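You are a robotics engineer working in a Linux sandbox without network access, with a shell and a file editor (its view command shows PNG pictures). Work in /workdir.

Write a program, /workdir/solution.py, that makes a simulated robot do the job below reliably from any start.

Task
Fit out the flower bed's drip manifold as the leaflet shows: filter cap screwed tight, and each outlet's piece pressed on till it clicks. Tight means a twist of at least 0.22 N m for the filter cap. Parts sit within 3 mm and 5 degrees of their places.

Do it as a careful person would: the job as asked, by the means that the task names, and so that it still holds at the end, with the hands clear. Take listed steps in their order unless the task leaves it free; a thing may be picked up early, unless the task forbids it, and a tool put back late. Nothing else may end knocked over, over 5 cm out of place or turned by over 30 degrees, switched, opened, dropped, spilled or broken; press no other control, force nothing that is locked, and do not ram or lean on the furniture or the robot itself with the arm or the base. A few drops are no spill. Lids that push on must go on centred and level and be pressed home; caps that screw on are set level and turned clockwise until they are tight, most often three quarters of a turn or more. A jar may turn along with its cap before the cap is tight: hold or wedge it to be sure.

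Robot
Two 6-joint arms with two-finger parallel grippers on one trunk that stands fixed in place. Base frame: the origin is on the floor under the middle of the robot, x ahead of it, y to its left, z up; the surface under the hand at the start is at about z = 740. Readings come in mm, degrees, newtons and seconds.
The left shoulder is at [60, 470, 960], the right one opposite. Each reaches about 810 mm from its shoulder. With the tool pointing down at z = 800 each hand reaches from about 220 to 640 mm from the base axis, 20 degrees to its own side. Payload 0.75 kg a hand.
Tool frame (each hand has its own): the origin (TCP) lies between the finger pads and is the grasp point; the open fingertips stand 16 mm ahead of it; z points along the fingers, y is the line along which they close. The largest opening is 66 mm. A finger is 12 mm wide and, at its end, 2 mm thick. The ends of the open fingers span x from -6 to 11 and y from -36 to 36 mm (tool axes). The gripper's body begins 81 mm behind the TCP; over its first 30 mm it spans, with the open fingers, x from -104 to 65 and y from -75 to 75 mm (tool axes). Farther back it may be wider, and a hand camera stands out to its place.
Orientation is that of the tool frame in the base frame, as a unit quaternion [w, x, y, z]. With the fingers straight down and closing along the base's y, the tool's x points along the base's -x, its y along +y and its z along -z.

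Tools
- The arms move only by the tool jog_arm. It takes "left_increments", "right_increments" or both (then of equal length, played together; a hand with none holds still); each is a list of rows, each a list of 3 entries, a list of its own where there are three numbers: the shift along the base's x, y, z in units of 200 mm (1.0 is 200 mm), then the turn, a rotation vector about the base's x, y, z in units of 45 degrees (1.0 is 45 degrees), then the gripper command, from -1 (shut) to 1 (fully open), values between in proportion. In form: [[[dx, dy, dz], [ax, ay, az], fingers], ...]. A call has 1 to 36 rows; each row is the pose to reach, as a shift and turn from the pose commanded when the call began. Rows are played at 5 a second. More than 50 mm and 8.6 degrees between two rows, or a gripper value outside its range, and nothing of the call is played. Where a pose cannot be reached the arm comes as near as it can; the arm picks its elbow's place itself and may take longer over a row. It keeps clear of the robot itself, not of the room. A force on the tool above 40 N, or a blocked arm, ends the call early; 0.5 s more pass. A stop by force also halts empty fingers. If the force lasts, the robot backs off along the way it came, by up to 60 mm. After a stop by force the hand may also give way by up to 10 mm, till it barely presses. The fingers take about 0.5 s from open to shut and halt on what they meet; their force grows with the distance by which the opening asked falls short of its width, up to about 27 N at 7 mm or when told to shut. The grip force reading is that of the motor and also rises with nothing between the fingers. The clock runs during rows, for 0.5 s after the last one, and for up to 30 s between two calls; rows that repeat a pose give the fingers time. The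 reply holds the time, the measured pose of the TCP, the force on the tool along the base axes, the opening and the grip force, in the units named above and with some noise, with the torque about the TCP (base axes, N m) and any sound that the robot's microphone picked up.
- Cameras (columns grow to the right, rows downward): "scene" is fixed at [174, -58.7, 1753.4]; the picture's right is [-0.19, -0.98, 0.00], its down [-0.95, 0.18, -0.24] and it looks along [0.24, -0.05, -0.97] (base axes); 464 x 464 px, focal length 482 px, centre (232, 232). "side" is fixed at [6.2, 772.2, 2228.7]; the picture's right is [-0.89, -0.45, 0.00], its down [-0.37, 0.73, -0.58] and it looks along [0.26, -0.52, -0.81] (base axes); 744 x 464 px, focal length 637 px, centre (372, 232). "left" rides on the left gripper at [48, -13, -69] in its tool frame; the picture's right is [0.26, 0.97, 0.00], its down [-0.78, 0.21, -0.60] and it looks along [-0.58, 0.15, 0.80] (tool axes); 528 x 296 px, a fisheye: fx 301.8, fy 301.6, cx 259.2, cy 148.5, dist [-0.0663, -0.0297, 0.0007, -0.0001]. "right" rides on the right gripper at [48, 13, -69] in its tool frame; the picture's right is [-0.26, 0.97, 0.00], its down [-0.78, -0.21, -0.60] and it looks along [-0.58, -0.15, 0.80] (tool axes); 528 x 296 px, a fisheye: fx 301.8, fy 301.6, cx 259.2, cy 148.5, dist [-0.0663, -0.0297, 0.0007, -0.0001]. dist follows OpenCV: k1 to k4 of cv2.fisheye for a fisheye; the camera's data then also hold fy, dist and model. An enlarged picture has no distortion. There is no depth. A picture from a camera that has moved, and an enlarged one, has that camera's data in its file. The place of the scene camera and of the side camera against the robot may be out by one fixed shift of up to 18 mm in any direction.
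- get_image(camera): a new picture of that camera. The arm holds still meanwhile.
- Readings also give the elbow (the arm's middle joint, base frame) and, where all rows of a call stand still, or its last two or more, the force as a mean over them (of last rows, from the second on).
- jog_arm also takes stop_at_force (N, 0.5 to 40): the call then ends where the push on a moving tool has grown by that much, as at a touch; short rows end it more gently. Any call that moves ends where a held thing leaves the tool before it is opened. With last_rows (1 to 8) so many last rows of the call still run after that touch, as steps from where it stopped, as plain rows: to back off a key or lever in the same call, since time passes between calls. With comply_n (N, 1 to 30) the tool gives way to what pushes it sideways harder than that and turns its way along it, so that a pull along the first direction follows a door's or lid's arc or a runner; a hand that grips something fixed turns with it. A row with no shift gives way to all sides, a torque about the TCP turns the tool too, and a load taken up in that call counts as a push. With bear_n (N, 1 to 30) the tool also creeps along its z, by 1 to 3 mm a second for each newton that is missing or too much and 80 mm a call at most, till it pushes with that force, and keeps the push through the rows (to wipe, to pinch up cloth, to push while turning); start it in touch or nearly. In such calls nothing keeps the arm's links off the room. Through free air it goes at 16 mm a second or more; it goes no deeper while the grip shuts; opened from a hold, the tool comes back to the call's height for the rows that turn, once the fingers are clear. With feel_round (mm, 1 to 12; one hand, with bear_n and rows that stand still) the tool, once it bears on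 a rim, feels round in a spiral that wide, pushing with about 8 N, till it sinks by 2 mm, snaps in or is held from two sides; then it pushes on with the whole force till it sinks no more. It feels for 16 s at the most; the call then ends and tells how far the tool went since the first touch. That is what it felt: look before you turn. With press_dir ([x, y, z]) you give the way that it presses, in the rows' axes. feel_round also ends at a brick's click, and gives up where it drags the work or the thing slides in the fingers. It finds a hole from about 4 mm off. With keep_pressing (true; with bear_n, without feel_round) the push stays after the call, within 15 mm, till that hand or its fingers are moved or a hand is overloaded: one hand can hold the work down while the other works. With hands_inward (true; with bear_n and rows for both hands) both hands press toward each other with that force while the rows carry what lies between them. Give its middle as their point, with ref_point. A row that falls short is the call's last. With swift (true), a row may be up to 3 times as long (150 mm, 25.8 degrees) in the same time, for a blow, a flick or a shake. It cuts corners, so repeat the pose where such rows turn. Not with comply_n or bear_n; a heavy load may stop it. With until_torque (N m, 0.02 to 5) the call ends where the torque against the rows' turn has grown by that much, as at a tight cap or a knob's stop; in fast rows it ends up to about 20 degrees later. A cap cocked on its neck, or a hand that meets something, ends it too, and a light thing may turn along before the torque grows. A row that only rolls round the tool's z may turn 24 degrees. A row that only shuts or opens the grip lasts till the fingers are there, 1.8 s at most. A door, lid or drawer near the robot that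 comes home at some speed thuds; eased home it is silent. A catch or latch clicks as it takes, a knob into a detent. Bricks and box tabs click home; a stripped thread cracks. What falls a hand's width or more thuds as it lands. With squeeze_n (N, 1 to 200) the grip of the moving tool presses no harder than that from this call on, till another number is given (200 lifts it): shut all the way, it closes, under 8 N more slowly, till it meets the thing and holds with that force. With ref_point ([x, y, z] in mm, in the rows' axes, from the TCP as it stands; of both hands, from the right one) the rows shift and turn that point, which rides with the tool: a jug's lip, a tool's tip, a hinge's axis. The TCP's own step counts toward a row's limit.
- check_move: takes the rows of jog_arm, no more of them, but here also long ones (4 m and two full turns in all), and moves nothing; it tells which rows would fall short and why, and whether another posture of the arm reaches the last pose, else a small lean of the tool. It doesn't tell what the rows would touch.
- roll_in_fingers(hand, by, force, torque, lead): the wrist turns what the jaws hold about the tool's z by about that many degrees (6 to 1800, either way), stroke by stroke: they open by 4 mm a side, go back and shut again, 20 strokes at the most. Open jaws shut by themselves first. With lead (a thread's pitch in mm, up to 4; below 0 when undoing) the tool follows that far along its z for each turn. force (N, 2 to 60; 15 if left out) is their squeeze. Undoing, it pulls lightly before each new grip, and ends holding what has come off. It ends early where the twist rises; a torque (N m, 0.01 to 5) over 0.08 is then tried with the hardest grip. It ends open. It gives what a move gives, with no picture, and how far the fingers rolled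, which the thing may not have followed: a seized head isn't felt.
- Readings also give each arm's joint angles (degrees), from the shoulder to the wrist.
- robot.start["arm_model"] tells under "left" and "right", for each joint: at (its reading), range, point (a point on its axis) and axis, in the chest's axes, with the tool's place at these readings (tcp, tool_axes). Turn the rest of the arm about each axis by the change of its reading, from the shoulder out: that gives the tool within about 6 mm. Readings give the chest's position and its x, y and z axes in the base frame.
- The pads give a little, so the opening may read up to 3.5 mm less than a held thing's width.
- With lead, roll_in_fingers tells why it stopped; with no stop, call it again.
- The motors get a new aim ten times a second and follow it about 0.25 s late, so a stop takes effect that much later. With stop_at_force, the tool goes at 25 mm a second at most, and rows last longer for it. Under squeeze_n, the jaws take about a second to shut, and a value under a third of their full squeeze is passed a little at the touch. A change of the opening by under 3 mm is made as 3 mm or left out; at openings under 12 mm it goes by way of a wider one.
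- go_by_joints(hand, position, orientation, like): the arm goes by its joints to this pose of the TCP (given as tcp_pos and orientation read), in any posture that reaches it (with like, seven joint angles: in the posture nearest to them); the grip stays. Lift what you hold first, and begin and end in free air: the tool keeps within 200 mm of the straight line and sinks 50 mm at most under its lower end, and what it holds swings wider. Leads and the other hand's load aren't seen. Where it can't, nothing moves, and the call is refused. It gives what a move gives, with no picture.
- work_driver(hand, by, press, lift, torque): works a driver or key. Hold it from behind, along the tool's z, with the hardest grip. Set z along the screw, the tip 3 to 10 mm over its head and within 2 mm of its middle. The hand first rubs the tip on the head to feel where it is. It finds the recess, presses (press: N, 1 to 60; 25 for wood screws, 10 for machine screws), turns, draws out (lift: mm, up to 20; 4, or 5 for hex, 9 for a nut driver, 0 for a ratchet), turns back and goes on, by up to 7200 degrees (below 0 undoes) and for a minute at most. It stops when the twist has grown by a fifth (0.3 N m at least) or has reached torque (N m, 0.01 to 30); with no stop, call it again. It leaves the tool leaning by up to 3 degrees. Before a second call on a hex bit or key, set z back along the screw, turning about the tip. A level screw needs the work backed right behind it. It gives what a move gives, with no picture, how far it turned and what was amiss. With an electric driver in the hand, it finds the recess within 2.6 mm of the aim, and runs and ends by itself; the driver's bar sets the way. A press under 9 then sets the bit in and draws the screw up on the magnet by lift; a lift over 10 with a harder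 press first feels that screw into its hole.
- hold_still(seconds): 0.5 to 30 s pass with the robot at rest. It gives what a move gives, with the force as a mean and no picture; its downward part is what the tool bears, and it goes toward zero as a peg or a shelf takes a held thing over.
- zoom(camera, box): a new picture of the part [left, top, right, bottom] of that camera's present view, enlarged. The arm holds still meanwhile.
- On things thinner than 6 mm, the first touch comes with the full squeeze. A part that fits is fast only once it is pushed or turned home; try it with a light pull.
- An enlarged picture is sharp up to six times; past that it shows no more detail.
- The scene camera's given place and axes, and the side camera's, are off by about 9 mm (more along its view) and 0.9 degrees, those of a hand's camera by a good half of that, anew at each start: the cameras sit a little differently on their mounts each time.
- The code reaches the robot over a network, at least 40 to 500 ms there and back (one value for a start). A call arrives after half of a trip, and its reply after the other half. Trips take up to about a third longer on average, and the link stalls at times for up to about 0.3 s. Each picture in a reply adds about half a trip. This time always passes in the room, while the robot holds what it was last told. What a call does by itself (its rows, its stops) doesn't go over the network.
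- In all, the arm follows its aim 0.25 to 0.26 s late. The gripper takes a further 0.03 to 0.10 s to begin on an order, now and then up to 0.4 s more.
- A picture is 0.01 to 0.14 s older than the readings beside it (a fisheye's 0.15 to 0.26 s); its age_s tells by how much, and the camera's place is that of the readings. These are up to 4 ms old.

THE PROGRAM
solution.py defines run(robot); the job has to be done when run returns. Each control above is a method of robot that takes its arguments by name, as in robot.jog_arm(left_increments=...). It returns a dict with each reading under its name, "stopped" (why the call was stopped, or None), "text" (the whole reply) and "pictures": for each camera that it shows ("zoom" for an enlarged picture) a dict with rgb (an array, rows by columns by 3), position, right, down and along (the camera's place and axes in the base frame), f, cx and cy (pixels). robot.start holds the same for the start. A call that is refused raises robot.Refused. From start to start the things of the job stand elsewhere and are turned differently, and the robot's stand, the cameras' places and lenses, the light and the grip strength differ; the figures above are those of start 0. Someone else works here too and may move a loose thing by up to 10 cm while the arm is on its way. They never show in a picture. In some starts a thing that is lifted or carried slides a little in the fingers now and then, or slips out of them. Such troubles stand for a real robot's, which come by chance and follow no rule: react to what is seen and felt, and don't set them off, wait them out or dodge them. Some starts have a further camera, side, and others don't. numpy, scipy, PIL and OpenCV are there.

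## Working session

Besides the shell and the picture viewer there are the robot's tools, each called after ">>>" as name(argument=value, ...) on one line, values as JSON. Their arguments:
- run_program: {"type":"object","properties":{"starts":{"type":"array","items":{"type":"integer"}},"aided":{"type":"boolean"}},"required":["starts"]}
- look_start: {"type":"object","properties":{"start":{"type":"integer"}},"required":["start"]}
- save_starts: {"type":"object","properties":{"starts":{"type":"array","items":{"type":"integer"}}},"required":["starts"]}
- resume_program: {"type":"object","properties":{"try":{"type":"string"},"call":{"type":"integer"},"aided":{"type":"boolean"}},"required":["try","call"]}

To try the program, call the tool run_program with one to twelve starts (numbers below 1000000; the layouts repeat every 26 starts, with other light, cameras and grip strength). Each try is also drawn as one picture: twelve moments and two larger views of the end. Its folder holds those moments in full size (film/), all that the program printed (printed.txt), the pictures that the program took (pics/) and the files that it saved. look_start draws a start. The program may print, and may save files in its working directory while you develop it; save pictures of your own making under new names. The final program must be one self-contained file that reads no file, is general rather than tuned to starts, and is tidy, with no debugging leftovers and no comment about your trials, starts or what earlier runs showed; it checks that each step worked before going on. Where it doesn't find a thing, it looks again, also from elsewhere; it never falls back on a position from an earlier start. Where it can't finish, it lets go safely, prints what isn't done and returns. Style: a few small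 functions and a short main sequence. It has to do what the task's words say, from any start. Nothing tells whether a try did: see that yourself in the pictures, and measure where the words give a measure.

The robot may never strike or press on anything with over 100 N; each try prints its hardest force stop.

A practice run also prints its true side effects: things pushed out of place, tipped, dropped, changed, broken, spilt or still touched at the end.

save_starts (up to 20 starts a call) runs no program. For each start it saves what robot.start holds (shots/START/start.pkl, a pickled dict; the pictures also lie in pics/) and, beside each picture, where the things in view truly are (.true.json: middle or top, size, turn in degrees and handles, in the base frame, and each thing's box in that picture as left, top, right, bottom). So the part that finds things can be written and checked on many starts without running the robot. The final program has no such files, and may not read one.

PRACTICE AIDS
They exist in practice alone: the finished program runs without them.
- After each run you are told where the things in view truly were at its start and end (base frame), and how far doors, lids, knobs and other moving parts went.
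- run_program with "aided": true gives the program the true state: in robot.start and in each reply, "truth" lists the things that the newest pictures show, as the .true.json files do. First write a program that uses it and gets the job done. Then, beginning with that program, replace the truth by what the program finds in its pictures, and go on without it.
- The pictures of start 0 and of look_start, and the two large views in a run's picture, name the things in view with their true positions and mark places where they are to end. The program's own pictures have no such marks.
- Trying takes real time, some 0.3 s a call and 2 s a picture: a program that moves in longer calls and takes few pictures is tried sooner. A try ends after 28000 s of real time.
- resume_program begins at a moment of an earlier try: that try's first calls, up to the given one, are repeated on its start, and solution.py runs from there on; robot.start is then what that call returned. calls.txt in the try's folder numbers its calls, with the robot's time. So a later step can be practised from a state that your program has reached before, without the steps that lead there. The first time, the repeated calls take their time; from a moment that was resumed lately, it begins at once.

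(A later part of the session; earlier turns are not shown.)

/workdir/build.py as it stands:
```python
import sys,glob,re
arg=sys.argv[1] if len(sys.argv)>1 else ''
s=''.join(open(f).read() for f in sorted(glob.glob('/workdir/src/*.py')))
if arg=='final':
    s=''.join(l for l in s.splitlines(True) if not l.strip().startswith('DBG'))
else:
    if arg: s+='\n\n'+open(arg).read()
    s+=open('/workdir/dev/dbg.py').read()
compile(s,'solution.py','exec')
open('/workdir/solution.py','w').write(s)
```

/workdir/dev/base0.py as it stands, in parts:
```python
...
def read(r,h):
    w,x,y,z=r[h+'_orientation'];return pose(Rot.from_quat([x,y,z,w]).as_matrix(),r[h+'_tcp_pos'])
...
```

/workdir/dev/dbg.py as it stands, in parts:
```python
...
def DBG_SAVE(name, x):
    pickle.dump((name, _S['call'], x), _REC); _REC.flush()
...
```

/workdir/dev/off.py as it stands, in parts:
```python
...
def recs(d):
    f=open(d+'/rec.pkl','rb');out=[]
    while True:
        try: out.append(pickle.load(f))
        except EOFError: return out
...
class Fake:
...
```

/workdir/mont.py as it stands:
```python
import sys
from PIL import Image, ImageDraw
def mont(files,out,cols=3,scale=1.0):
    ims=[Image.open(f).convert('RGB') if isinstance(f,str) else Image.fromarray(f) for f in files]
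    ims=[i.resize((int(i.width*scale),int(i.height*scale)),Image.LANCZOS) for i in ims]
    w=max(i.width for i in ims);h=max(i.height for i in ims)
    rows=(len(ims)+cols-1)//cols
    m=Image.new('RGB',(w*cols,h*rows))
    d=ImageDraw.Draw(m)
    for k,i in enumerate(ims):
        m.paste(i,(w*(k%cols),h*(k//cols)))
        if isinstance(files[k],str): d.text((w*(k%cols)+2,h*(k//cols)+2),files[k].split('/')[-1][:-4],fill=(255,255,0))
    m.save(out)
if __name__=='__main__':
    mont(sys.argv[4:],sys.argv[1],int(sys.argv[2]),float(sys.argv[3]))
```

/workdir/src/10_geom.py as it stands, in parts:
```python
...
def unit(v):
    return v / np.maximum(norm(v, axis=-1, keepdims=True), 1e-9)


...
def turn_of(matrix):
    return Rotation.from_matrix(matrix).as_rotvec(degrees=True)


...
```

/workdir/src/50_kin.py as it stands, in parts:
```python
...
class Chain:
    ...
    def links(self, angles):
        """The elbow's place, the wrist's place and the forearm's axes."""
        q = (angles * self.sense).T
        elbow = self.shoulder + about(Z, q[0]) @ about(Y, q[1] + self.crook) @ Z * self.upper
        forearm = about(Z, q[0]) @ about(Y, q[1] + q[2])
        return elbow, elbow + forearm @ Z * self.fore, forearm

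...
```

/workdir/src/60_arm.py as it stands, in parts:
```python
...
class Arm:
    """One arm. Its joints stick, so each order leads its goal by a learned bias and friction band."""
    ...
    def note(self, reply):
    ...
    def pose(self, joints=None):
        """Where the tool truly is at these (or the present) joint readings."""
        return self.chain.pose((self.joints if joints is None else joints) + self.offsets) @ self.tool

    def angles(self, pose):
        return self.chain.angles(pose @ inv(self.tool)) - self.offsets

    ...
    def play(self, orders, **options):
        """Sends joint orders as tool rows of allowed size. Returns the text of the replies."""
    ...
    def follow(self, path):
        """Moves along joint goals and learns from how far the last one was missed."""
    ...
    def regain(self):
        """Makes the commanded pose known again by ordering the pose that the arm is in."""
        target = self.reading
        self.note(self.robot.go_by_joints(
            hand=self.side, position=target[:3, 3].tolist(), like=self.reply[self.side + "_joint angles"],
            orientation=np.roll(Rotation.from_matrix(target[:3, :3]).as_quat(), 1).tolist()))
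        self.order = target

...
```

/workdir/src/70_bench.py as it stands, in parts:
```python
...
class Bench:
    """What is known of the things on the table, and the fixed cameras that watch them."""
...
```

View /workdir/v/a.png

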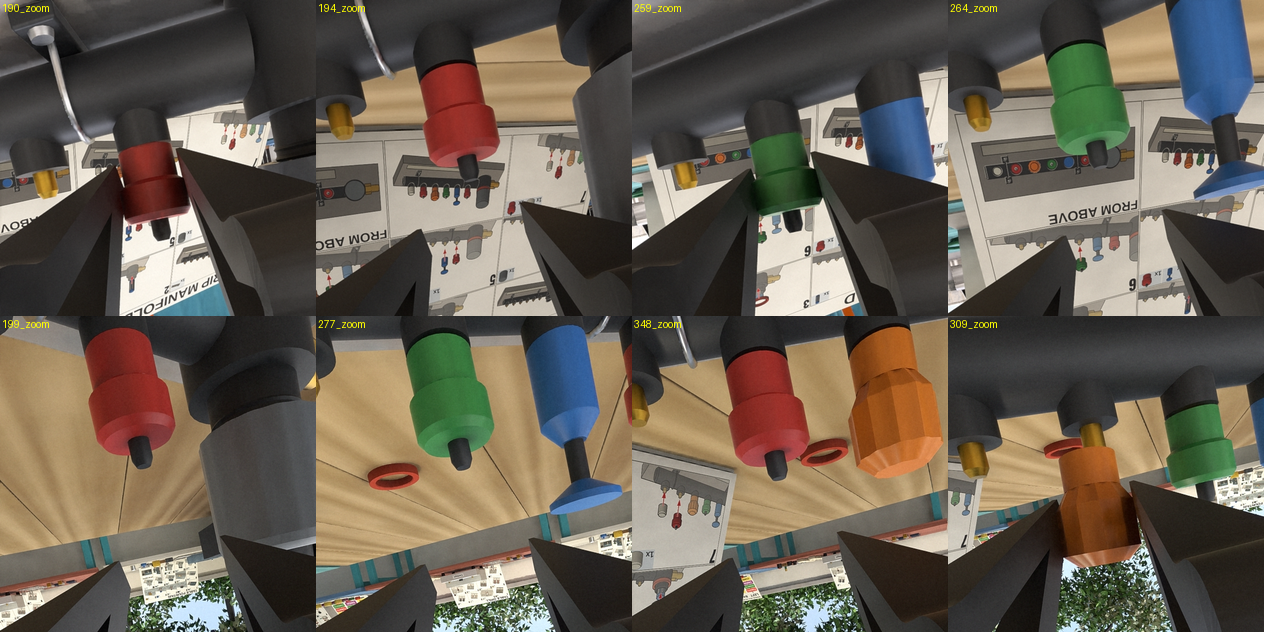

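```bash
cd /workdir
grep -E "   mv" runs/011_start1/log.txt | sed -n '/^#140 /,/^#151 /p;/^#250 /,/^#263 /p;/^#272 /,/^#283 /p' | cut -c1-220
cat > /tmp/f.py <<'E'
exec(open('/workdir/dev/off.py').read())
b=Bench(Fake(1));arm=b.arms[1];prev=None
for n,c,x in recs('runs/011_start1'):
    if n=='note' and x[0]=='right' and x[2] is not None:
        q=arm.chain.angles(x[3]);qc=arm.chain.angles(x[2])
        if 140<=c<=151 or 272<=c<=283: print(c,q.round(0),'moved',q-prev,'lead',qc-q)
        prev=q
E
python3 /tmp/f.py
```

```text
#140 373s    mv r 1 [488.4  82.5 836.9] err [-1.2  0.4 -0.7] miss [-0.14 -0.03 -0.2   0.78 -0.11 -0.92] pull [-1.   1.  -0.2 -1.  -1.   1. ] bias [ 0.1  -1.53 -0.04 -0.3  -0.09  0.47] band [0.17 1.01 0.38 0.41 0.16 0.27]
#141 375s    mv r 1 [488.4  82.5 836.9] err [-1.  -0.7 -3.3] miss [ 0.01 -0.11 -0.13 -0.73  0.17  0.25] pull [-1.  -0.2 -1.   1.  -1.  -1. ] bias [ 0.1  -1.58 -0.1  -0.67 -0.    0.6 ] band [0.17 1.01 0.41 0.22 0.11 0.21]
#142 376s    mv r 1 [488.4  82.5 836.9] err [-0.1 -0.8 -1.8] miss [ 0.06 -0.05 -0.06 -0.52  0.09  0.35] pull [ 0.4 -0.6 -1.  -1.   1.   1. ] bias [ 0.13 -1.61 -0.13 -0.93  0.04  0.77] band [0.18 1.02 0.43 0.35 0.14 0.29]
#143 377s    mv r 1 [488.4  82.5 836.9] err [-0.2  1.8  1.5] miss [-0.13 -0.1   0.02  1.5  -0.04 -1.5 ] pull [ 1.  -0.3 -0.7 -1.   1.   1. ] bias [ 0.07 -1.66 -0.12 -0.18  0.02  0.02] band [0.14 1.03 0.43 0.09 0.13 0.07]
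#144 378s    mv r 1 [488.4  82.5 836.9] err [-0.8 -0.2 -1.4] miss [-0.1  -0.1  -0.09  0.24 -0.2  -0.05] pull [-1.  -0.5  0.2  1.  -0.7 -1. ] bias [ 0.02 -1.7  -0.17 -0.06 -0.08 -0.01] band [0.17 1.04 0.42 0.15 0.16 0.09]
#145 380s    mv r 1 [488.4  82.5 836.9] err [-0.4 -1.3 -2.2] miss [ 0.04  0.   -0.2  -0.54  0.02  0.62] pull [-1.  -0.5 -1.   1.  -1.  -1. ] bias [ 0.04 -1.7  -0.27 -0.33 -0.07  0.3 ] band [0.16 1.04 0.47 0.09 0.16 0.07]
#146 381s    mv r 1 [488.4  82.5 836.9] err [-1.2  0.6 -0.4] miss [-0.09  0.03 -0.15  0.26  0.09 -0.47] pull [ 1.   0.  -1.  -1.   0.3  1. ] bias [-0.01 -1.69 -0.34 -0.2  -0.03  0.07] band [0.14 1.04 0.51 0.09 0.17 0.07]
#147 382s    mv r 1 [488.4  82.5 836.9] err [ 0.8 -0.4  0. ] miss [ 0.11  0.01 -0.09  0.46  0.16 -0.61] pull [-1.   0.2 -1.   1.   1.  -1. ] bias [ 0.05 -1.68 -0.39  0.04  0.05 -0.24] band [0.11 1.04 0.53 0.21 0.21 0.23]
#150 385s    mv r 2 [488.4  82.5 831.9] err [0.1 0.7 3.6] miss [-0.06  0.26  0.09 -0.18 -0.16  0.17] pull [ 1.  1. -1. -1.  1.  1.] bias [ 0.02 -1.55 -0.35 -0.05 -0.03 -0.15] band [0.1  1.11 0.51 0.25 0.17 0.27]
#151 386s    mv r 2 [488.4  82.5 829.9] err [ 0.1 -0.1  2. ] miss [ 0.01  0.25 -0.19  0.28  0.02  0.  ] pull [-1.   1.   0.3 -1.  -1.   1. ] bias [ 0.02 -1.43 -0.44  0.09 -0.02 -0.15] band [0.09 1.17 0.49 0.18 0.16 0.27]
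#250 554s    mv r 3 [ 395.7 -238.3  782.8] err [ -4.2  -3.7 -14.2] miss [ 0.15 -1.5   0.13 -0.62  0.39  0.93] pull [-1.  1.  1. -1. -1.  1.] bias [ 0.69  0.6  -0.63 -1.75 -1.43  2.5 ] band [0.29 1.43 0.76 0.6  0.15 0.5 ]
#251 555s    mv r 3 [ 395.7 -238.3  782.8] err [-3.1  1.5 -0.4] miss [-0.57 -0.03 -0.08 -0.2  -0.38  0.52] pull [ 1. -1.  1. -1.  1.  1.] bias [ 0.4   0.58 -0.67 -1.85 -1.62  2.5 ] band [0.15 1.43 0.74 0.6  0.07 0.5 ]
#252 557s    mv r 1 [ 395.7 -238.3  782.8] err [3.3 2.6 1.8] miss [ 0.1  -0.01  0.44  0.39  0.24  0.03] pull [-1.  -0.2 -0.8 -1.  -1.   1. ] bias [ 0.45  0.58 -0.45 -1.65 -1.51  2.5 ] band [0.13 1.43 0.65 0.5  0.07 0.5 ]
#253 558s    mv r 1 [ 395.7 -238.3  782.8] err [-3.3 -0.7 -2.1] miss [ 0.05  0.01 -0.21 -1.4   0.23  0.62] pull [ 1.  -0.   1.   1.   1.   0.7] bias [ 0.47  0.58 -0.56 -2.36 -1.39  2.5 ] band [0.14 1.43 0.6  0.15 0.13 0.
#254 559s    mv r 1 [ 395.7 -238.3  782.8] err [2.4 3.  2.2] miss [-0.06  0.02  0.57 -0.13 -0.11  0.48] pull [ 1.   0.1 -1.  -1.   1.   1. ] bias [ 0.44  0.59 -0.27 -2.42 -1.45  2.5 ] band [0.12 1.43 0.45 0.19 0.1  0.5 ]
#255 560s    mv r 1 [ 395.7 -238.3  782.8] err [ 0.4 -1.  -0.2] miss [ 0.1  -0.03 -0.04  0.15 -0.04  0.21] pull [-1.   0.1  1.  -1.  -1.   1. ] bias [ 0.49  0.58 -0.29 -2.35 -1.47  2.5 ] band [0.1  1.43 0.44 0.15 0.11 0.
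#256 562s    mv r 4 [ 395.7 -238.3  758.8] err [-1.9 -2.6 -2.5] miss [-0.1  -0.31 -0.27  0.32 -0.29  0.14] pull [ 1.  1. -1. -1. -1.  1.] bias [ 0.45  0.42 -0.43 -2.19 -1.61  2.5 ] band [0.08 1.35 0.51 0.09 0.19 0.5 ]
#257 564s    mv r 1 [ 395.7 -238.3  758.8] err [-0.   1.2  0.6] miss [ 0.07  0.25 -0.29  0.44  0.71 -0.12] pull [-1. -1. -1.  1. -1.  1.] bias [ 0.48  0.55 -0.57 -1.97 -1.25  2.44] band [0.06 1.29 0.58 0.2  0.07 0.47]
#258 565s    mv r 1 [ 395.7 -238.3  758.8] err [-1.  -1.  -2.7] miss [ 0.2  -0.23 -0.2  -0.08  0.54  0.79] pull [ 1.  1. -1.  1.  1. -1.] bias [ 0.58  0.43 -0.67 -2.01 -0.98  2.5 ] band [0.11 1.24 0.63 0.18 0.21 0.27]
#259 566s    mv r 1 [ 395.7 -238.3  758.8] err [0.6 0.1 2.2] miss [ 0.14  0.42 -0.15 -0.1   0.19  0.86] pull [ 1. -1. -1. -1.  1.  1.] bias [ 0.65  0.64 -0.74 -2.06 -0.89  2.5 ] band [0.14 1.13 0.67 0.21 0.26 0.49]
#260 567s    mv r 1 [ 395.7 -238.3  758.8] err [-0.6 -0.5 -2.5] miss [-0.1  -0.43  0.02  0.42 -0.05 -0.32] pull [ 1.  1. -1. -1.  1.  1.] bias [ 0.6   0.43 -0.73 -1.84 -0.91  2.34] band [0.12 1.02 0.66 0.1  0.25 0.41]
#261 569s    mv r 1 [ 395.7 -238.3  758.8] err [-0.2  0.8 -0.4] miss [-0.02 -0.03 -0.01  0.03  0.24  0.62] pull [-1.  -1.   0.2  1.  -1.  -1. ] bias [ 0.59  0.41 -0.74 -1.83 -0.79  2.5 ] band [0.12 1.03 0.66 0.11 0.18 0.
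#262 570s    mv r 1 [ 395.7 -238.3  758.8] err [-0.6 -1.9 -0. ] miss [ 0.04 -0.02  0.09 -0.75 -0.57  0.87] pull [-0.5 -0.2 -0.1  0.5  1.   1. ] bias [ 0.61  0.4  -0.69 -2.2  -1.08  2.5 ] band [0.12 1.03 0.66 0.09 0.07 0.
#263 571s    mv r 1 [ 395.7 -238.3  758.8] err [-1.1 -1.1 -0.5] miss [-0.08 -0.05 -0.08 -0.18 -0.28  0.36] pull [ 1.  -0.1  1.  -1.  -1.   1. ] bias [ 0.57  0.37 -0.73 -2.29 -1.21  2.5 ] band [0.1  1.03 0.64 0.14 0.14 0.
#272 589s    mv r 1 [557.6 -38.1 839.1] err [-1.8  3.2 -1.9] miss [ 0.05 -0.04 -0.61  1.5   1.15 -1.5 ] pull [-1.  1. -1.  1. -1. -1.] bias [ 0.73  0.41 -2.24  0.18  0.83  0.25] band [0.13 1.1  0.9  0.6  0.16 0.5 ]
#273 590s    mv r 1 [557.6 -38.1 839.1] err [-0.6  2.2 -0.4] miss [ 0.08  0.   -0.39  1.5   0.79 -1.5 ] pull [ 1.  -0.2 -1.   1.   1.  -1. ] bias [ 0.77  0.41 -2.43  0.93  1.23 -0.5 ] band [0.15 1.1  0.9  0.6  0.36 0.5 ]
#274 592s    mv r 1 [557.6 -38.1 839.1] err [0.3 2.4 1.8] miss [ 0.    0.03  0.2   0.48  0.44 -0.51] pull [ 1.  0. -1.  1.  1. -1.] bias [ 0.77  0.42 -2.33  1.17  1.45 -0.76] band [0.15 1.1  0.85 0.6  0.47 0.5 ]
#275 593s    mv r 1 [557.6 -38.1 839.1] err [-1.3 -2.7 -3.3] miss [ 0.04  0.02 -0.63  0.34 -0.13 -0.21] pull [ 0.1  0.2  1.   1.   1.  -1. ] bias [ 0.79  0.44 -2.5   1.34  1.38 -0.86] band [0.15 1.1  0.69 0.6  0.44 0.5 ]
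#276 594s    mv r 1 [557.6 -38.1 839.1] err [0.8 2.4 2.1] miss [ 0.01 -0.02  0.59 -0.87  0.38  1.07] pull [ 0.9  0.1 -1.   1.  -1.  -1. ] bias [ 0.8   0.43 -2.21  0.9   1.57 -0.33] band [0.15 1.1  0.55 0.38 0.34 0.23]
#277 595s    mv r 1 [557.6 -38.1 839.1] err [ 0.6 -1.1  0.6] miss [ 0.02  0.01 -0.29  1.41 -0.37 -1.11] pull [ 0.2 -0.1  1.  -1.   1.   1. ] bias [ 0.81  0.43 -2.35  1.61  1.39 -0.88] band [0.15 1.1  0.47 0.09 0.25 0.07]
#278 596s    mv r 1 [557.6 -38.1 839.1] err [-0.7 -0.5 -0.9] miss [-0.07 -0.03 -0.27  0.72 -0.23 -0.77] pull [ 0.6  0.1 -1.   1.  -1.  -1. ] bias [ 0.77  0.42 -2.49  1.97  1.27 -1.27] band [0.14 1.1  0.54 0.27 0.31 0.27]
#279 598s    mv r 1 [557.6 -38.1 839.1] err [-1.2  1.3 -1.4] miss [ 0.   -0.01 -0.2   0.49  0.57 -0.36] pull [-1.  -0.2 -1.   1.  -1.  -1. ] bias [ 0.77  0.41 -2.5   2.21  1.56 -1.45] band [0.14 1.1  0.59 0.39 0.17 0.36]
#282 600s    mv r 2 [557.6 -38.1 834.1] err [ 0.5 -0.3  2.1] miss [ 0.03  0.18 -0.21  0.92 -0.14 -0.95] pull [ 0.  1. -1. -1.  1.  1.] bias [ 0.79  0.5  -2.5   2.5   1.48 -1.93] band [0.14 1.14 0.64 0.16 0.13 0.12]
#283 602s    mv r 2 [557.6 -38.1 832.1] err [0.6 0.5 1.5] miss [ 0.02  0.05  0.2  -0.32  0.05  0.64] pull [ 0.7  1.  -1.   1.  -1.  -1. ] bias [ 0.8   0.53 -2.4   2.34  1.51 -1.6 ] band [0.15 1.16 0.59 0.09 0.12 0.07]
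140 [ 60.  56.  64. -84.  28.  98.] moved [-0.15  0.41  0.18 -1.36 -0.17  1.39] lead [-0.11 -0.53 -0.21 -0.51 -0.27  0.51]
141 [ 59.  56.  64. -82.  27.  96.] moved [-0.16  0.08 -0.07  1.51 -0.28 -1.17] lead [-0.06 -1.82 -0.54 -0.63 -0.07  0.45]
142 [ 59.  56.  64. -82.  27.  96.] moved [-0.04 -0.06 -0.06 -0.21  0.08 -0.09] lead [ 0.22 -2.24 -0.58 -1.41  0.2   1.15]
143 [ 60.  56.  63. -85.  27.  98.] moved [ 0.18  0.05 -0.08 -2.37  0.13  1.84] lead [ 0.18 -1.97 -0.42  0.57  0.14 -0.43]
144 [ 60.  56.  64. -83.  28.  97.] moved [-0.02 -0.    0.11  1.6   0.17 -1.44] lead [-0.18 -2.32 -0.13  0.15 -0.27 -0.11]
145 [ 59.  56.  64. -82.  27.  96.] moved [-0.14 -0.1   0.11  0.78 -0.22 -0.67] lead [-0.11 -2.26 -0.79 -0.45 -0.22  0.52]
146 [ 60.  56.  64. -83.  27.  97.] moved [ 0.13 -0.03 -0.05 -0.81 -0.07  1.08] lead [ 0.11 -1.67 -0.89 -0.15  0.07 -0.09]
147 [ 59.  56.  64. -83.  27.  97.] moved [-0.2   0.02 -0.06 -0.2  -0.07  0.15] lead [-0.04 -1.5  -0.94  0.36  0.3  -0.62]
150 [ 60.  56.  63. -84.  28.  98.] moved [ 0.17  0.33 -0.3  -0.26  0.26  0.23] lead [ 0.1  -0.38 -0.83 -0.35  0.1   0.16]
151 [ 59.  57.  64. -84.  27.  98.] moved [-0.07  0.25  0.22 -0.82 -0.19  0.56] lead [-0.07 -0.2  -0.36 -0.02 -0.18  0.12]
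272 [ 49.  49.  78. -98.  28. 115.] moved [-0.41  0.94 -1.17 -0.66 -1.28 -0.48] lead [ 0.61  1.5  -3.44  2.93  0.96 -2.45]
273 [ 49.  49.  78. -97.  29. 114.] moved [-0.03 -0.04 -0.22  0.68  0.36 -0.72] lead [ 0.94  0.19 -3.53  3.13  1.78 -2.52]
274 [ 49.  49.  77. -95.  29. 112.] moved [ 0.07 -0.03 -0.59  1.87  0.35 -1.76] lead [ 0.93  0.46 -3.14  2.01  2.03 -1.51]
275 [ 49.  49.  78. -95.  30. 112.] moved [-0.03  0.01  0.83  0.14  0.58 -0.3 ] lead [ 0.83  0.62 -2.11  2.11  1.78 -1.47]
276 [ 49.  49.  77. -94.  29. 110.] moved [ 0.03  0.04 -1.21  1.21 -0.51 -1.29] lead [ 0.94  0.56 -2.61  1.07  1.32 -0.29]
277 [ 49.  49.  78. -96.  30. 113.] moved [-0.02 -0.03  0.88 -2.28  0.75  2.18] lead [ 0.85  0.32 -1.95  1.93  1.55 -1.2 ]
278 [ 49.  49.  78. -95.  30. 112.] moved [ 0.1   0.04 -0.02  0.69 -0.13 -0.34] lead [ 0.83  0.48 -3.1   2.41  0.91 -1.73]
279 [ 49.  49.  78. -95.  29. 112.] moved [-0.07 -0.02 -0.08  0.22 -0.8  -0.41] lead [ 0.63  0.22 -3.23  2.73  1.53 -1.9 ]
282 [ 49.  49.  78. -96.  30. 114.] moved [-0.03  0.42 -0.08 -1.35  0.75  1.64] lead [ 0.8   1.69 -3.3   2.74  1.58 -2.04]
283 [ 49.  50.  77. -95.  30. 112.] moved [ 0.01  0.37 -0.45  0.88 -0.17 -1.18] lead [ 0.9   1.7  -2.94  2.34  1.41 -1.4 ]
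```

```bash
cd /workdir && sed -n '/^def run/,$p' runs/007_start5/solution.py; grep -E "   mv" runs/011_start20/log.txt | awk 'NR%14==0' | sed 's/.*mv \(.\).*bias/\1 bias/' | cut -c1-120
```

```text
def run(robot):
    h='right';ch=Chain(robot.start['arm_model'][h],robot.start['chest position'])
    def read(r):
        w,x,y,z=r[h+'_orientation'];return frame(Rotation.from_quat([x,y,z,w]).as_matrix(),r[h+'_tcp_pos'])
    S={'cmd':read(robot.start)};rec=[]
    def play(qs,tag):
        Ts=ch.pose(np.array(qs));c=S['cmd']
        r=robot.jog_arm(right_increments=[[((T[:3,3]-c[:3,3])/200).tolist(),(turn_of(T[:3,:3]@c[:3,:3].T)/45).tolist(),1] for T in Ts])
        S['cmd']=Ts[-1];rec.append((tag,r['time'],qs[-1],read(r),r[h+'_joint angles'],r.get(h+'_mean force',r[h+'_wrist_force'])));return ch.angles(read(r))
    def go(q,tag,n=None):
        q0=ch.angles(S['cmd']);n=n or int(abs(q-q0).sum()/5)+1
        return play(list(np.linspace(q0,q,n+1)[1:])+[q],tag)
    def hold(t):
        r=robot.hold_still(seconds=t);rec.append(('hold',r['time'],ch.angles(S['cmd']),read(r),r[h+'_joint angles'],r[h+'_wrist_force']))
    q=ch.angles(frame(turn(20*Z)@turn(130*Y),(480,-60,900)))
    go(q,'go',30)
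    for s in (1,-1):
        go(q-s*4,'away');go(q,'back')
        for t in (1,2,6): hold(t)
        play([q]*10,'same')
    for s in (1,-1):
        for k in range(1,7): go(q+s*.3*k,'step')
        for k in range(5,-1,-1): go(q+s*.3*k,'step')
    for per in (1,2):
      for s in (1,-1):
        go(q-s*4,'away');go(q,'back')
        play([q+1.5*(1-k/(16//per))*(-1)**k*np.array([1,1,-1,1,1,1]) for k in range(16//per+1) for _ in range(per)],'dith%d'%per)
    pickle.dump(rec,open('rec.pkl','wb'))
r bias [ 0.14 -1.01 -0.58 -0.13 -0.01  0.18] band [0.14 0.99 0.74 0.26 0.4  0.13]
l bias [-0.03 -1.71 -0.5  -0.09 -0.08 -0.07] band [0.15 1.28 0.35 0.09 0.07 0.13]
l bias [ 0.01 -1.8   0.16 -0.01 -0.32 -0.01] band [0.08 1.31 0.45 0.09 0.22 0.07]
l bias [-0.08 -1.66 -0.38  0.07 -0.1  -0.04] band [0.13 1.29 0.51 0.2  0.32 0.14]
r bias [ 0.13 -1.22 -0.49  0.25 -0.04  0.05] band [0.18 1.36 0.64 0.23 0.12 0.16]
r bias [ 0.08 -1.69 -0.25 -0.02 -0.4  -0.05] band [0.2  1.27 0.27 0.09 0.18 0.07]
r bias [ 0.11 -1.14 -0.46  0.13  0.09 -0.07] band [0.12 1.24 0.37 0.22 0.36 0.14]
r bias [ 0.01 -1.2  -0.39  0.46  0.12 -0.43] band [0.12 1.27 0.18 0.09 0.13 0.07]
r bias [ 0.27 -1.14 -0.39  0.41  0.06 -0.41] band [0.17 1.43 0.41 0.23 0.07 0.07]
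r bias [-0.09 -1.51 -0.18 -0.01  0.04  0.18] band [0.14 1.27 0.36 0.3  0.29 0.23]
```

```bash
cd /workdir && cat > dev/m_n.py <<'E'
def run(robot):
    arm = Arm(robot, "right"); arm.regain()
    q0 = np.array([30., 25, 80, -40, 50, 20])
    arm.follow(np.linspace(arm.joints, q0, 16)[1:])
    for tag, n, opt in (("r1", 1, {}), ("r2", 2, {}), ("r8", 8, {}), ("slow", 2, {"stop_at_force": 40})):
        for s in (1, -1):
            for k in range(1, 15):
                q = q0 + (k if s > 0 else 14 - k) * np.array([0.6, 0.8, -1.2, 1.5, 1.2, 1.5])
                arm.play([q] * n, **opt)
                if k > 3: DBG_SAVE("n", (tag, s, q, arm.joints))
                if tag == "r2" and k > 3 and k % 2:
                    arm.play([q] * 3); DBG_SAVE("n", ("still", s, q, arm.joints))
E
python3 build.py dev/m_n.py; cat > /tmp/n.py <<'E'
exec(open('/workdir/dev/off.py').read())
for d in sorted(glob.glob('runs/012_*')):
    R=[x for n,c,x in recs(d) if n=='n']
    for tag in ('r1','r2','r8','slow','still'):
        L=[np.array([q-j for t,s,q,j in R if t==tag and s==S]) for S in (1,-1)]
        print(tag,'bias',(L[0].mean(0)+L[1].mean(0))/2,'band',(L[0].mean(0)-L[1].mean(0))/2,'sd',np.sqrt((L[0].var(0,ddof=1)+L[1].var(0,ddof=1))/2))
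    print(np.array([b[3]-a[3] for a,b in zip(R,R[1:]) if b[0]=='still'])[:5])
E
```

```text
(no output)
```

>>> run_program(starts=[1,20], aided=true)

```text
start 1: the program ran to its end; ended at 196 s after 124 calls; force stops 0; side effects: none; picture: runs/012_start1/film.png
truly, at the start (base frame, mm): drip manifold middle [519.0, 42.0, 781.0], turned -62.0 degrees; filter screen middle [560.0, 257.0, 771.0], turned -57.0 degrees; sealing ring middle [464.0, 260.0, 744.0], turned -85.0 degrees; filter cap middle [464.0, 350.0, 762.0], turned 119.0 degrees; dripper middle [449.0, -383.0, 751.0], turned 114.0 degrees; sprayer middle [344.0, -264.0, 750.0], turned 168.0 degrees; dripper middle [490.0, -233.0, 751.0], turned 79.0 degrees; bubbler middle [334.0, -13.0, 752.0], turned -22.0 degrees; dripper middle [403.0, -241.0, 751.0], turned -20.0 degrees; stopper middle [625.0, -211.0, 749.0], turned 79.0 degrees
truly, at the end (base frame, mm): drip manifold middle [519.0, 42.0, 781.0], turned -62.0 degrees; filter screen middle [560.0, 257.0, 771.0], turned -57.0 degrees; sealing ring middle [464.0, 260.0, 744.0], turned -85.0 degrees; filter cap middle [464.0, 350.0, 762.0], turned 119.0 degrees; dripper middle [449.0, -383.0, 751.0], turned 114.0 degrees; sprayer middle [344.0, -264.0, 750.0], turned 168.0 degrees; dripper middle [490.0, -233.0, 751.0], turned 79.0 degrees; bubbler middle [334.0, -13.0, 752.0], turned -22.0 degrees; dripper middle [403.0, -241.0, 751.0], turned -20.0 degrees; stopper middle [625.0, -211.0, 749.0], turned 79.0 degrees

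start 20: the program ran to its end; ended at 197 s after 124 calls; force stops 0; side effects: none; picture: runs/012_start20/film.png
truly, at the start (base frame, mm): drip manifold middle [434.0, -87.0, 781.0], turned -28.0 degrees; filter screen middle [311.0, 124.0, 771.0], turned -32.0 degrees; sealing ring middle [573.0, 125.0, 744.0], turned -158.0 degrees; filter cap middle [436.0, 121.0, 762.0], turned 6.0 degrees; dripper middle [511.0, -257.0, 751.0], turned -50.0 degrees; sprayer middle [572.0, -355.0, 750.0], turned 61.0 degrees; dripper middle [477.0, -330.0, 751.0], turned -83.0 degrees; bubbler middle [507.0, -430.0, 752.0], turned -103.0 degrees; dripper middle [429.0, -347.0, 751.0], turned 159.0 degrees; stopper middle [471.0, -488.0, 749.0], turned -169.0 degrees
truly, at the end (base frame, mm): drip manifold middle [434.0, -87.0, 781.0], turned -28.0 degrees; filter screen middle [311.0, 124.0, 771.0], turned -32.0 degrees; sealing ring middle [573.0, 125.0, 744.0], turned -158.0 degrees; filter cap middle [436.0, 121.0, 762.0], turned 6.0 degrees; dripper middle [511.0, -257.0, 751.0], turned -50.0 degrees; sprayer middle [572.0, -355.0, 750.0], turned 61.0 degrees; dripper middle [477.0, -330.0, 751.0], turned -83.0 degrees; bubbler middle [507.0, -430.0, 752.0], turned -103.0 degrees; dripper middle [429.0, -347.0, 751.0], turned 159.0 degrees; stopper middle [471.0, -488.0, 749.0], turned -169.0 degrees; manifold leaflet middle [778.0, -103.0, 873.0], turned -82.0 degrees
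```

```bash
cd /workdir && python3 /tmp/n.py
```

```text
r1 bias [ 0.02 -1.51 -0.3  -0.2  -0.15  0.15] band [ 0.13  1.17 -0.6   0.29  0.32  0.2 ] sd [0.09 0.14 0.27 0.2  0.24 0.25]
r2 bias [-0.01 -1.49 -0.48 -0.16 -0.03  0.03] band [ 0.14  1.11 -0.38  0.13  0.19  0.37] sd [0.06 0.11 0.17 0.15 0.2  0.19]
r8 bias [-0.   -1.52 -0.35 -0.21 -0.12  0.05] band [ 0.06  1.06 -0.34  0.2   0.12  0.1 ] sd [0.05 0.11 0.19 0.2  0.16 0.26]
slow bias [-0.05 -1.43 -0.59 -0.12 -0.   -0.03] band [ 0.14  1.15 -0.42  0.14  0.13  0.25] sd [0.07 0.16 0.29 0.11 0.27 0.14]
still bias [-0.   -1.46 -0.49 -0.19  0.02  0.01] band [ 0.13  1.07 -0.32  0.11  0.2   0.34] sd [0.06 0.1  0.16 0.15 0.2  0.21]
[[ 0.02  0.05 -0.15  0.03  0.09 -0.04]
 [ 0.03  0.06 -0.14 -0.01  0.11  0.11]
 [ 0.01  0.03 -0.11  0.02  0.08 -0.03]
 [ 0.02  0.05 -0.12  0.01  0.08 -0.01]
 [-0.01 -0.04 -0.    0.1  -0.18  0.1 ]]
r1 bias [-0.   -1.59 -0.32 -0.19 -0.06  0.04] band [ 0.19  1.25 -0.35  0.17  0.16  0.32] sd [0.1  0.12 0.26 0.19 0.25 0.28]
r2 bias [ 0.03 -1.61 -0.38 -0.13 -0.02  0.04] band [ 0.17  1.2  -0.25  0.08  0.15  0.24] sd [0.1  0.2  0.32 0.16 0.24 0.17]
r8 bias [ 0.01 -1.43 -0.55 -0.18 -0.04  0.03] band [ 0.14  1.22 -0.44  0.15  0.29  0.09] sd [0.1  0.15 0.27 0.23 0.21 0.25]
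slow bias [ 0.02 -1.49 -0.53 -0.23 -0.    0.07] band [ 0.15  1.25 -0.44  0.2   0.27  0.13] sd [0.07 0.13 0.27 0.17 0.23 0.22]
still bias [ 0.04 -1.59 -0.4  -0.11  0.03  0.08] band [ 0.15  1.16 -0.16  0.03  0.09  0.2 ] sd [0.11 0.16 0.25 0.17 0.17 0.2 ]
[[ 0.02  0.06 -0.13  0.02  0.07 -0.03]
 [ 0.02  0.04 -0.11  0.01  0.07 -0.02]
 [ 0.02  0.05 -0.09  0.    0.04  0.  ]
 [ 0.02  0.05 -0.11  0.01  0.06 -0.01]
 [ 0.02  0.06 -0.12  0.01  0.06 -0.  ]]
```

```bash
cd /workdir && cat > /tmp/n.py <<'E'
exec(open('/workdir/dev/off.py').read())
arm=Bench(Fake(1)).arms[1]
for d in sorted(glob.glob('runs/012_*')):
    R=[x for n,c,x in recs(d) if n=='n'];A=[]
    for tag in ('r1','r2','r8','slow'):
        E=[]
        for S in (1,-1):
            e=[]
            for t,s,q,j in R:
                if t==tag and s==S:
                    a,b=arm.chain.pose(q),arm.chain.pose(j);e.append(np.r_[(b-a)[:3,3],turn_of(b[:3,:3]@a[:3,:3].T)])
            E.append(e-np.mean(e,0))
        A.append(np.vstack(E))
    A=np.array(A);print(A.std(1))
    print(np.corrcoef((A/A.std(1,keepdims=True)).reshape(4,-1)))
    print('lag1',(A[:,1:]*A[:,:-1]).mean((0,1))/A.var((0,1)))
print(A[2,:11].T)
E
python3 /tmp/n.py
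cat > dev/m_n.py <<'E'
def run(robot):
    arm = Arm(robot, "right"); arm.regain()
    q0 = np.array([30., 25, 80, -40, 50, 20])
    arm.follow(np.linspace(arm.joints, q0, 16)[1:])
    d = unit(np.array([1., -1, 0]))
    def step(v, w=0):
        before = arm.reading
        arm.note(robot.jog_arm(right_increments=[[(d * v / 200).tolist(), [0, w / 45, 0], 1]] * 4))
        return np.r_[(arm.reading - before)[:3, 3], turn_of(arm.reading[:3, :3] @ before[:3, :3].T)]
    step(15)
    for v in (0.3, 1, 2.5, 8):
        print(v); print(np.array([step(v) for k in range(12)]).T.round(1))
E
python3 build.py dev/m_n.py
```

```text
[[0.54 0.5  0.5  0.11 0.15 0.11]
 [0.62 0.33 0.53 0.17 0.13 0.11]
 [0.42 0.38 0.52 0.16 0.14 0.12]
 [0.43 0.66 0.69 0.14 0.1  0.12]]
[[1.   0.25 0.19 0.39]
 [0.25 1.   0.24 0.25]
 [0.19 0.24 1.   0.2 ]
 [0.39 0.25 0.2  1.  ]]
lag1 [0.38 0.27 0.41 0.06 0.08 0.03]
[[0.89 0.63 0.97 0.14 0.14 0.12]
 [0.56 0.7  0.45 0.16 0.11 0.11]
 [0.52 0.67 0.87 0.13 0.11 0.11]
 [0.71 0.84 0.96 0.13 0.13 0.13]]
[[1.   0.13 0.06 0.22]
 [0.13 1.   0.08 0.07]
 [0.06 0.08 1.   0.11]
 [0.22 0.07 0.11 1.  ]]
lag1 [ 0.43  0.47  0.54  0.3   0.08 -0.07]
[[-0.39  0.52  0.47  0.48  0.23  0.03  0.48 -0.13 -1.19 -0.01 -0.49]
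 [-0.8  -0.82 -0.46  0.41  0.3   0.4   0.83 -0.89  0.23  0.02  0.79]
 [-0.48 -0.69 -0.1  -0.53 -0.39  0.53  0.81  1.23 -0.1  -0.2  -0.07]
 [-0.04 -0.09  0.18  0.17  0.03 -0.1  -0.21 -0.01  0.   -0.2   0.25]
 [-0.08 -0.    0.14  0.09 -0.05 -0.09  0.17  0.03 -0.04 -0.18  0.01]
 [ 0.05  0.27 -0.08 -0.13 -0.1   0.    0.06  0.08  0.02 -0.   -0.17]]
```

>>> run_program(starts=[1], aided=true)

```text
start 1: the program ran to its end; ended at 87 s after 51 calls; force stops 0; side effects: none; picture: runs/013_start1/film.png
truly, at the start (base frame, mm): drip manifold middle [519.0, 42.0, 781.0], turned -62.0 degrees; filter screen middle [560.0, 257.0, 771.0], turned -57.0 degrees; sealing ring middle [464.0, 260.0, 744.0], turned -85.0 degrees; filter cap middle [464.0, 350.0, 762.0], turned 119.0 degrees; dripper middle [449.0, -383.0, 751.0], turned 114.0 degrees; sprayer middle [344.0, -264.0, 750.0], turned 168.0 degrees; dripper middle [490.0, -233.0, 751.0], turned 79.0 degrees; bubbler middle [334.0, -13.0, 752.0], turned -22.0 degrees; dripper middle [403.0, -241.0, 751.0], turned -20.0 degrees; stopper middle [625.0, -211.0, 749.0], turned 79.0 degrees
truly, at the end (base frame, mm): drip manifold middle [519.0, 42.0, 781.0], turned -62.0 degrees; filter screen middle [560.0, 257.0, 771.0], turned -57.0 degrees; sealing ring middle [464.0, 260.0, 744.0], turned -85.0 degrees; filter cap middle [464.0, 350.0, 762.0], turned 119.0 degrees; dripper middle [449.0, -383.0, 751.0], turned 114.0 degrees; sprayer middle [344.0, -264.0, 750.0], turned 168.0 degrees; dripper middle [490.0, -233.0, 751.0], turned 79.0 degrees; bubbler middle [334.0, -13.0, 752.0], turned -22.0 degrees; dripper middle [403.0, -241.0, 751.0], turned -20.0 degrees; stopper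 middle [625.0, -211.0, 749.0], turned 79.0 degrees
0.3
[[ 0.5  0.2  0.3  0.2  0.2  0.2  0.8  0.2  0.2  0.   0.1  0.3]
 [ 0.1 -0.1  0.   0.2  0.   0.  -0.8  0.   0.  -0.1  0.3  0. ]
 [ 0.2  0.1  0.1  0.3  0.  -0.1  0.   0.1  0.  -0.3 -0.1  0.2]
 [ 0.1  0.   0.   0.1  0.   0.   0.   0.   0.   0.1 -0.1  0. ]
 [-0.1 -0.   0.  -0.1  0.   0.   0.   0.   0.  -0.1  0.1  0. ]
 [ 0.1 -0.1  0.   0.2  0.   0.   0.   0.   0.  -0.1  0.1  0. ]]
1
[[ 0.6  0.6  0.4  0.5  0.9  0.6  0.9  0.4  0.9  1.2  0.3  0.5]
 [-1.1 -0.8 -0.8 -0.5 -0.5 -1.2 -0.6 -0.5 -0.4 -1.2 -0.8 -0.8]
 [ 0.1 -0.4  0.4 -0.1 -0.5  0.2 -0.5  0.1  0.4  0.4 -0.3  0.1]
 [ 0.   0.  -0.1  0.   0.   0.   0.   0.  -0.  -0.   0.   0. ]
 [ 0.  -0.   0.1  0.   0.1  0.1  0.   0.  -0.1 -0.1  0.   0. ]
 [ 0.  -0.1 -0.1  0.   0.2 -0.1  0.   0.   0.1 -0.2  0.   0. ]]
2.5
[[ 1.7  1.5  1.4  2.4  1.7  1.9  1.5  2.3  1.   2.   2.9  1.2]
 [-2.1 -2.1 -2.3 -0.4 -2.7 -1.4 -1.8 -2.2 -0.9 -2.1 -1.4 -2.3]
 [-0.8  0.  -0.1  0.2 -0.3  0.5 -0.5 -1.1  0.5  0.3  0.2 -0.3]
 [ 0.  -0.1  0.   0.1  0.   0.   0.  -0.   0.   0.1 -0.1 -0.1]
 [ 0.2 -0.   0.   0.  -0.   0.  -0.   0.   0.   0.  -0.  -0. ]
 [ 0.1 -0.   0.   0.1 -0.1  0.  -0.1  0.1  0.   0.  -0.  -0. ]]
8
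[[ 5.2  5.9  6.1  5.2  6.3  5.9  5.9  5.3  6.   5.1  6.4  5.1]
 [-4.8 -5.8 -5.8 -5.7 -6.4 -5.1 -5.  -5.6 -5.4 -6.1 -5.4 -6.2]
 [-0.3 -0.7  0.4 -0.7  0.5  0.2 -0.1  0.2 -0.4  0.4 -0.7  0. ]
 [ 0.1 -0.1  0.   0.1  0.   0.1 -0.1  0.1  0.  -0.1  0.   0. ]
 [ 0.   0.1 -0.1  0.   0.  -0.1 -0.1  0.  -0.   0.1  0.  -0. ]
 [-0.1  0.1  0.   0.   0.   0.1 -0.   0.1 -0.1  0.1  0.  -0.1]]
```

```bash
cd /workdir && cat > /tmp/g.py <<'E'
exec(open('/workdir/dev/off.py').read())
import re
B=Bench(Fake(1));rows=[]
for d,lim in (('008_start0',999),('008_start6',999),('010_start0',50),('011_start1',235),('011_start20',999)):
    pull={}
    for l in open(f'runs/{d}/log.txt'):
        m=re.match(r'#(\d+) \S+\s+mv (.) (\d+) .*pull \[(.*?)\]',l)
        if m and int(m[3])>=3: pull[int(m[1])]=np.array(m[4].split(),float)
    for n,c,x in recs('runs/'+d):
        if n=='note' and c in pull and c<lim:
            arm=B.arms[x[0]=='right'];q=arm.chain.angles(x[3]);e,w,f=arm.chain.links(q)
            P=arm.chain.pose(q+np.eye(6)*.01);lev=(P[:,2,2]-x[3][2,2])/np.radians(.01)
            rows.append((d.split('_')[1]+x[0],q,arm.chain.angles(x[2])-q,pull[c],lev))
for key in [None]+sorted({r[0] for r in rows}):
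    R=[r for r in rows if key in(None,r[0])];q,L,p,lev=(np.array([r[i] for r in R]) for i in (1,2,3,4));o=[]
    s1=np.sin(np.radians(q[:,1]+11.3));s2=np.sin(np.radians(q[:,1]+q[:,2]))
    for j in range(6):
        A=np.c_[tuple([p[:,j]]+[[s1*0+1],[s1,s2,lev[:,1]],[s2,lev[:,2]],[lev[:,3]],[lev[:,4]],[s1*0+1]][j])];k=abs(p[:,j])>.95
        x=np.linalg.lstsq(A[k],L[k,j],rcond=None)[0];o.append('%s %.2f'%(x,(L[k,j]-A[k]@x).std()))
    print(key,len(R),*o)
E
python3 /tmp/g.py
```

```text
None 195 [ 0.17 -0.01] 0.14 [ 1.2  -1.43 -0.36  0.08] 0.27 [ 0.46 -0.43  0.16] 0.36 [0.1  0.63] 0.25 [0.2  0.11] 0.28 [ 0.16 -0.03] 0.32
start0left 20 [ 0.17 -0.03] 0.12 [ 0.96 -0.91 -0.36  0.98] 0.20 [ 0.48 -0.72 -0.36] 0.33 [0.07 0.52] 0.17 [0.25 0.13] 0.25 [ 0.08 -0.01] 0.24
start0right 16 [ 0.17 -0.04] 0.15 [ 1.17 -1.42 -0.34 -0.03] 0.08 [ 0.54 -0.51  0.39] 0.17 [0.16 0.2 ] 0.12 [0.15 0.03] 0.26 [ 0.19 -0.13] 0.14
start1left 33 [ 0.19 -0.01] 0.14 [ 1.17 -1.53 -0.33  0.29] 0.20 [ 0.5  -0.48  0.34] 0.35 [0.15 0.52] 0.16 [ 0.18 -0.32] 0.27 [ 0.13 -0.01] 0.28
start1right 28 [0.13 0.02] 0.10 [ 1.19 -1.35 -0.44  0.15] 0.16 [ 0.43 -0.41 -0.08] 0.26 [0.15 0.84] 0.41 [0.06 0.11] 0.17 [0.24 0.1 ] 0.45
start20left 34 [ 0.17 -0.05] 0.16 [ 1.31 -1.69 -0.35 -0.6 ] 0.25 [ 0.44 -0.23  1.49] 0.42 [0.09 0.38] 0.14 [ 0.28 -0.05] 0.27 [ 0.14 -0.04] 0.20
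start20right 48 [0.17 0.03] 0.13 [ 1.3  -1.25 -0.55 -0.13] 0.19 [ 0.49 -0.27  0.27] 0.35 [0.05 0.67] 0.27 [0.28 0.11] 0.30 [ 0.18 -0.1 ] 0.35
start6left 8 [0.14 0.04] 0.11 [ 0.42  0.36 -0.9   1.6 ] 0.31 [ 0.39 -0.41 -0.24] 0.21 [0.3  0.17] 0.08 [0.12 0.59] 0.12 [0.19 0.04] 0.20
start6right 8 [ 0.2 -0. ] 0.09 [ 1.29 -1.6  -0.25  0.44] 0.09 [ 0.61 -0.33  0.23] 0.24 [0.13 0.4 ] 0.13 [0.19 0.66] 0.20 [0.08 0.03] 0.16
```

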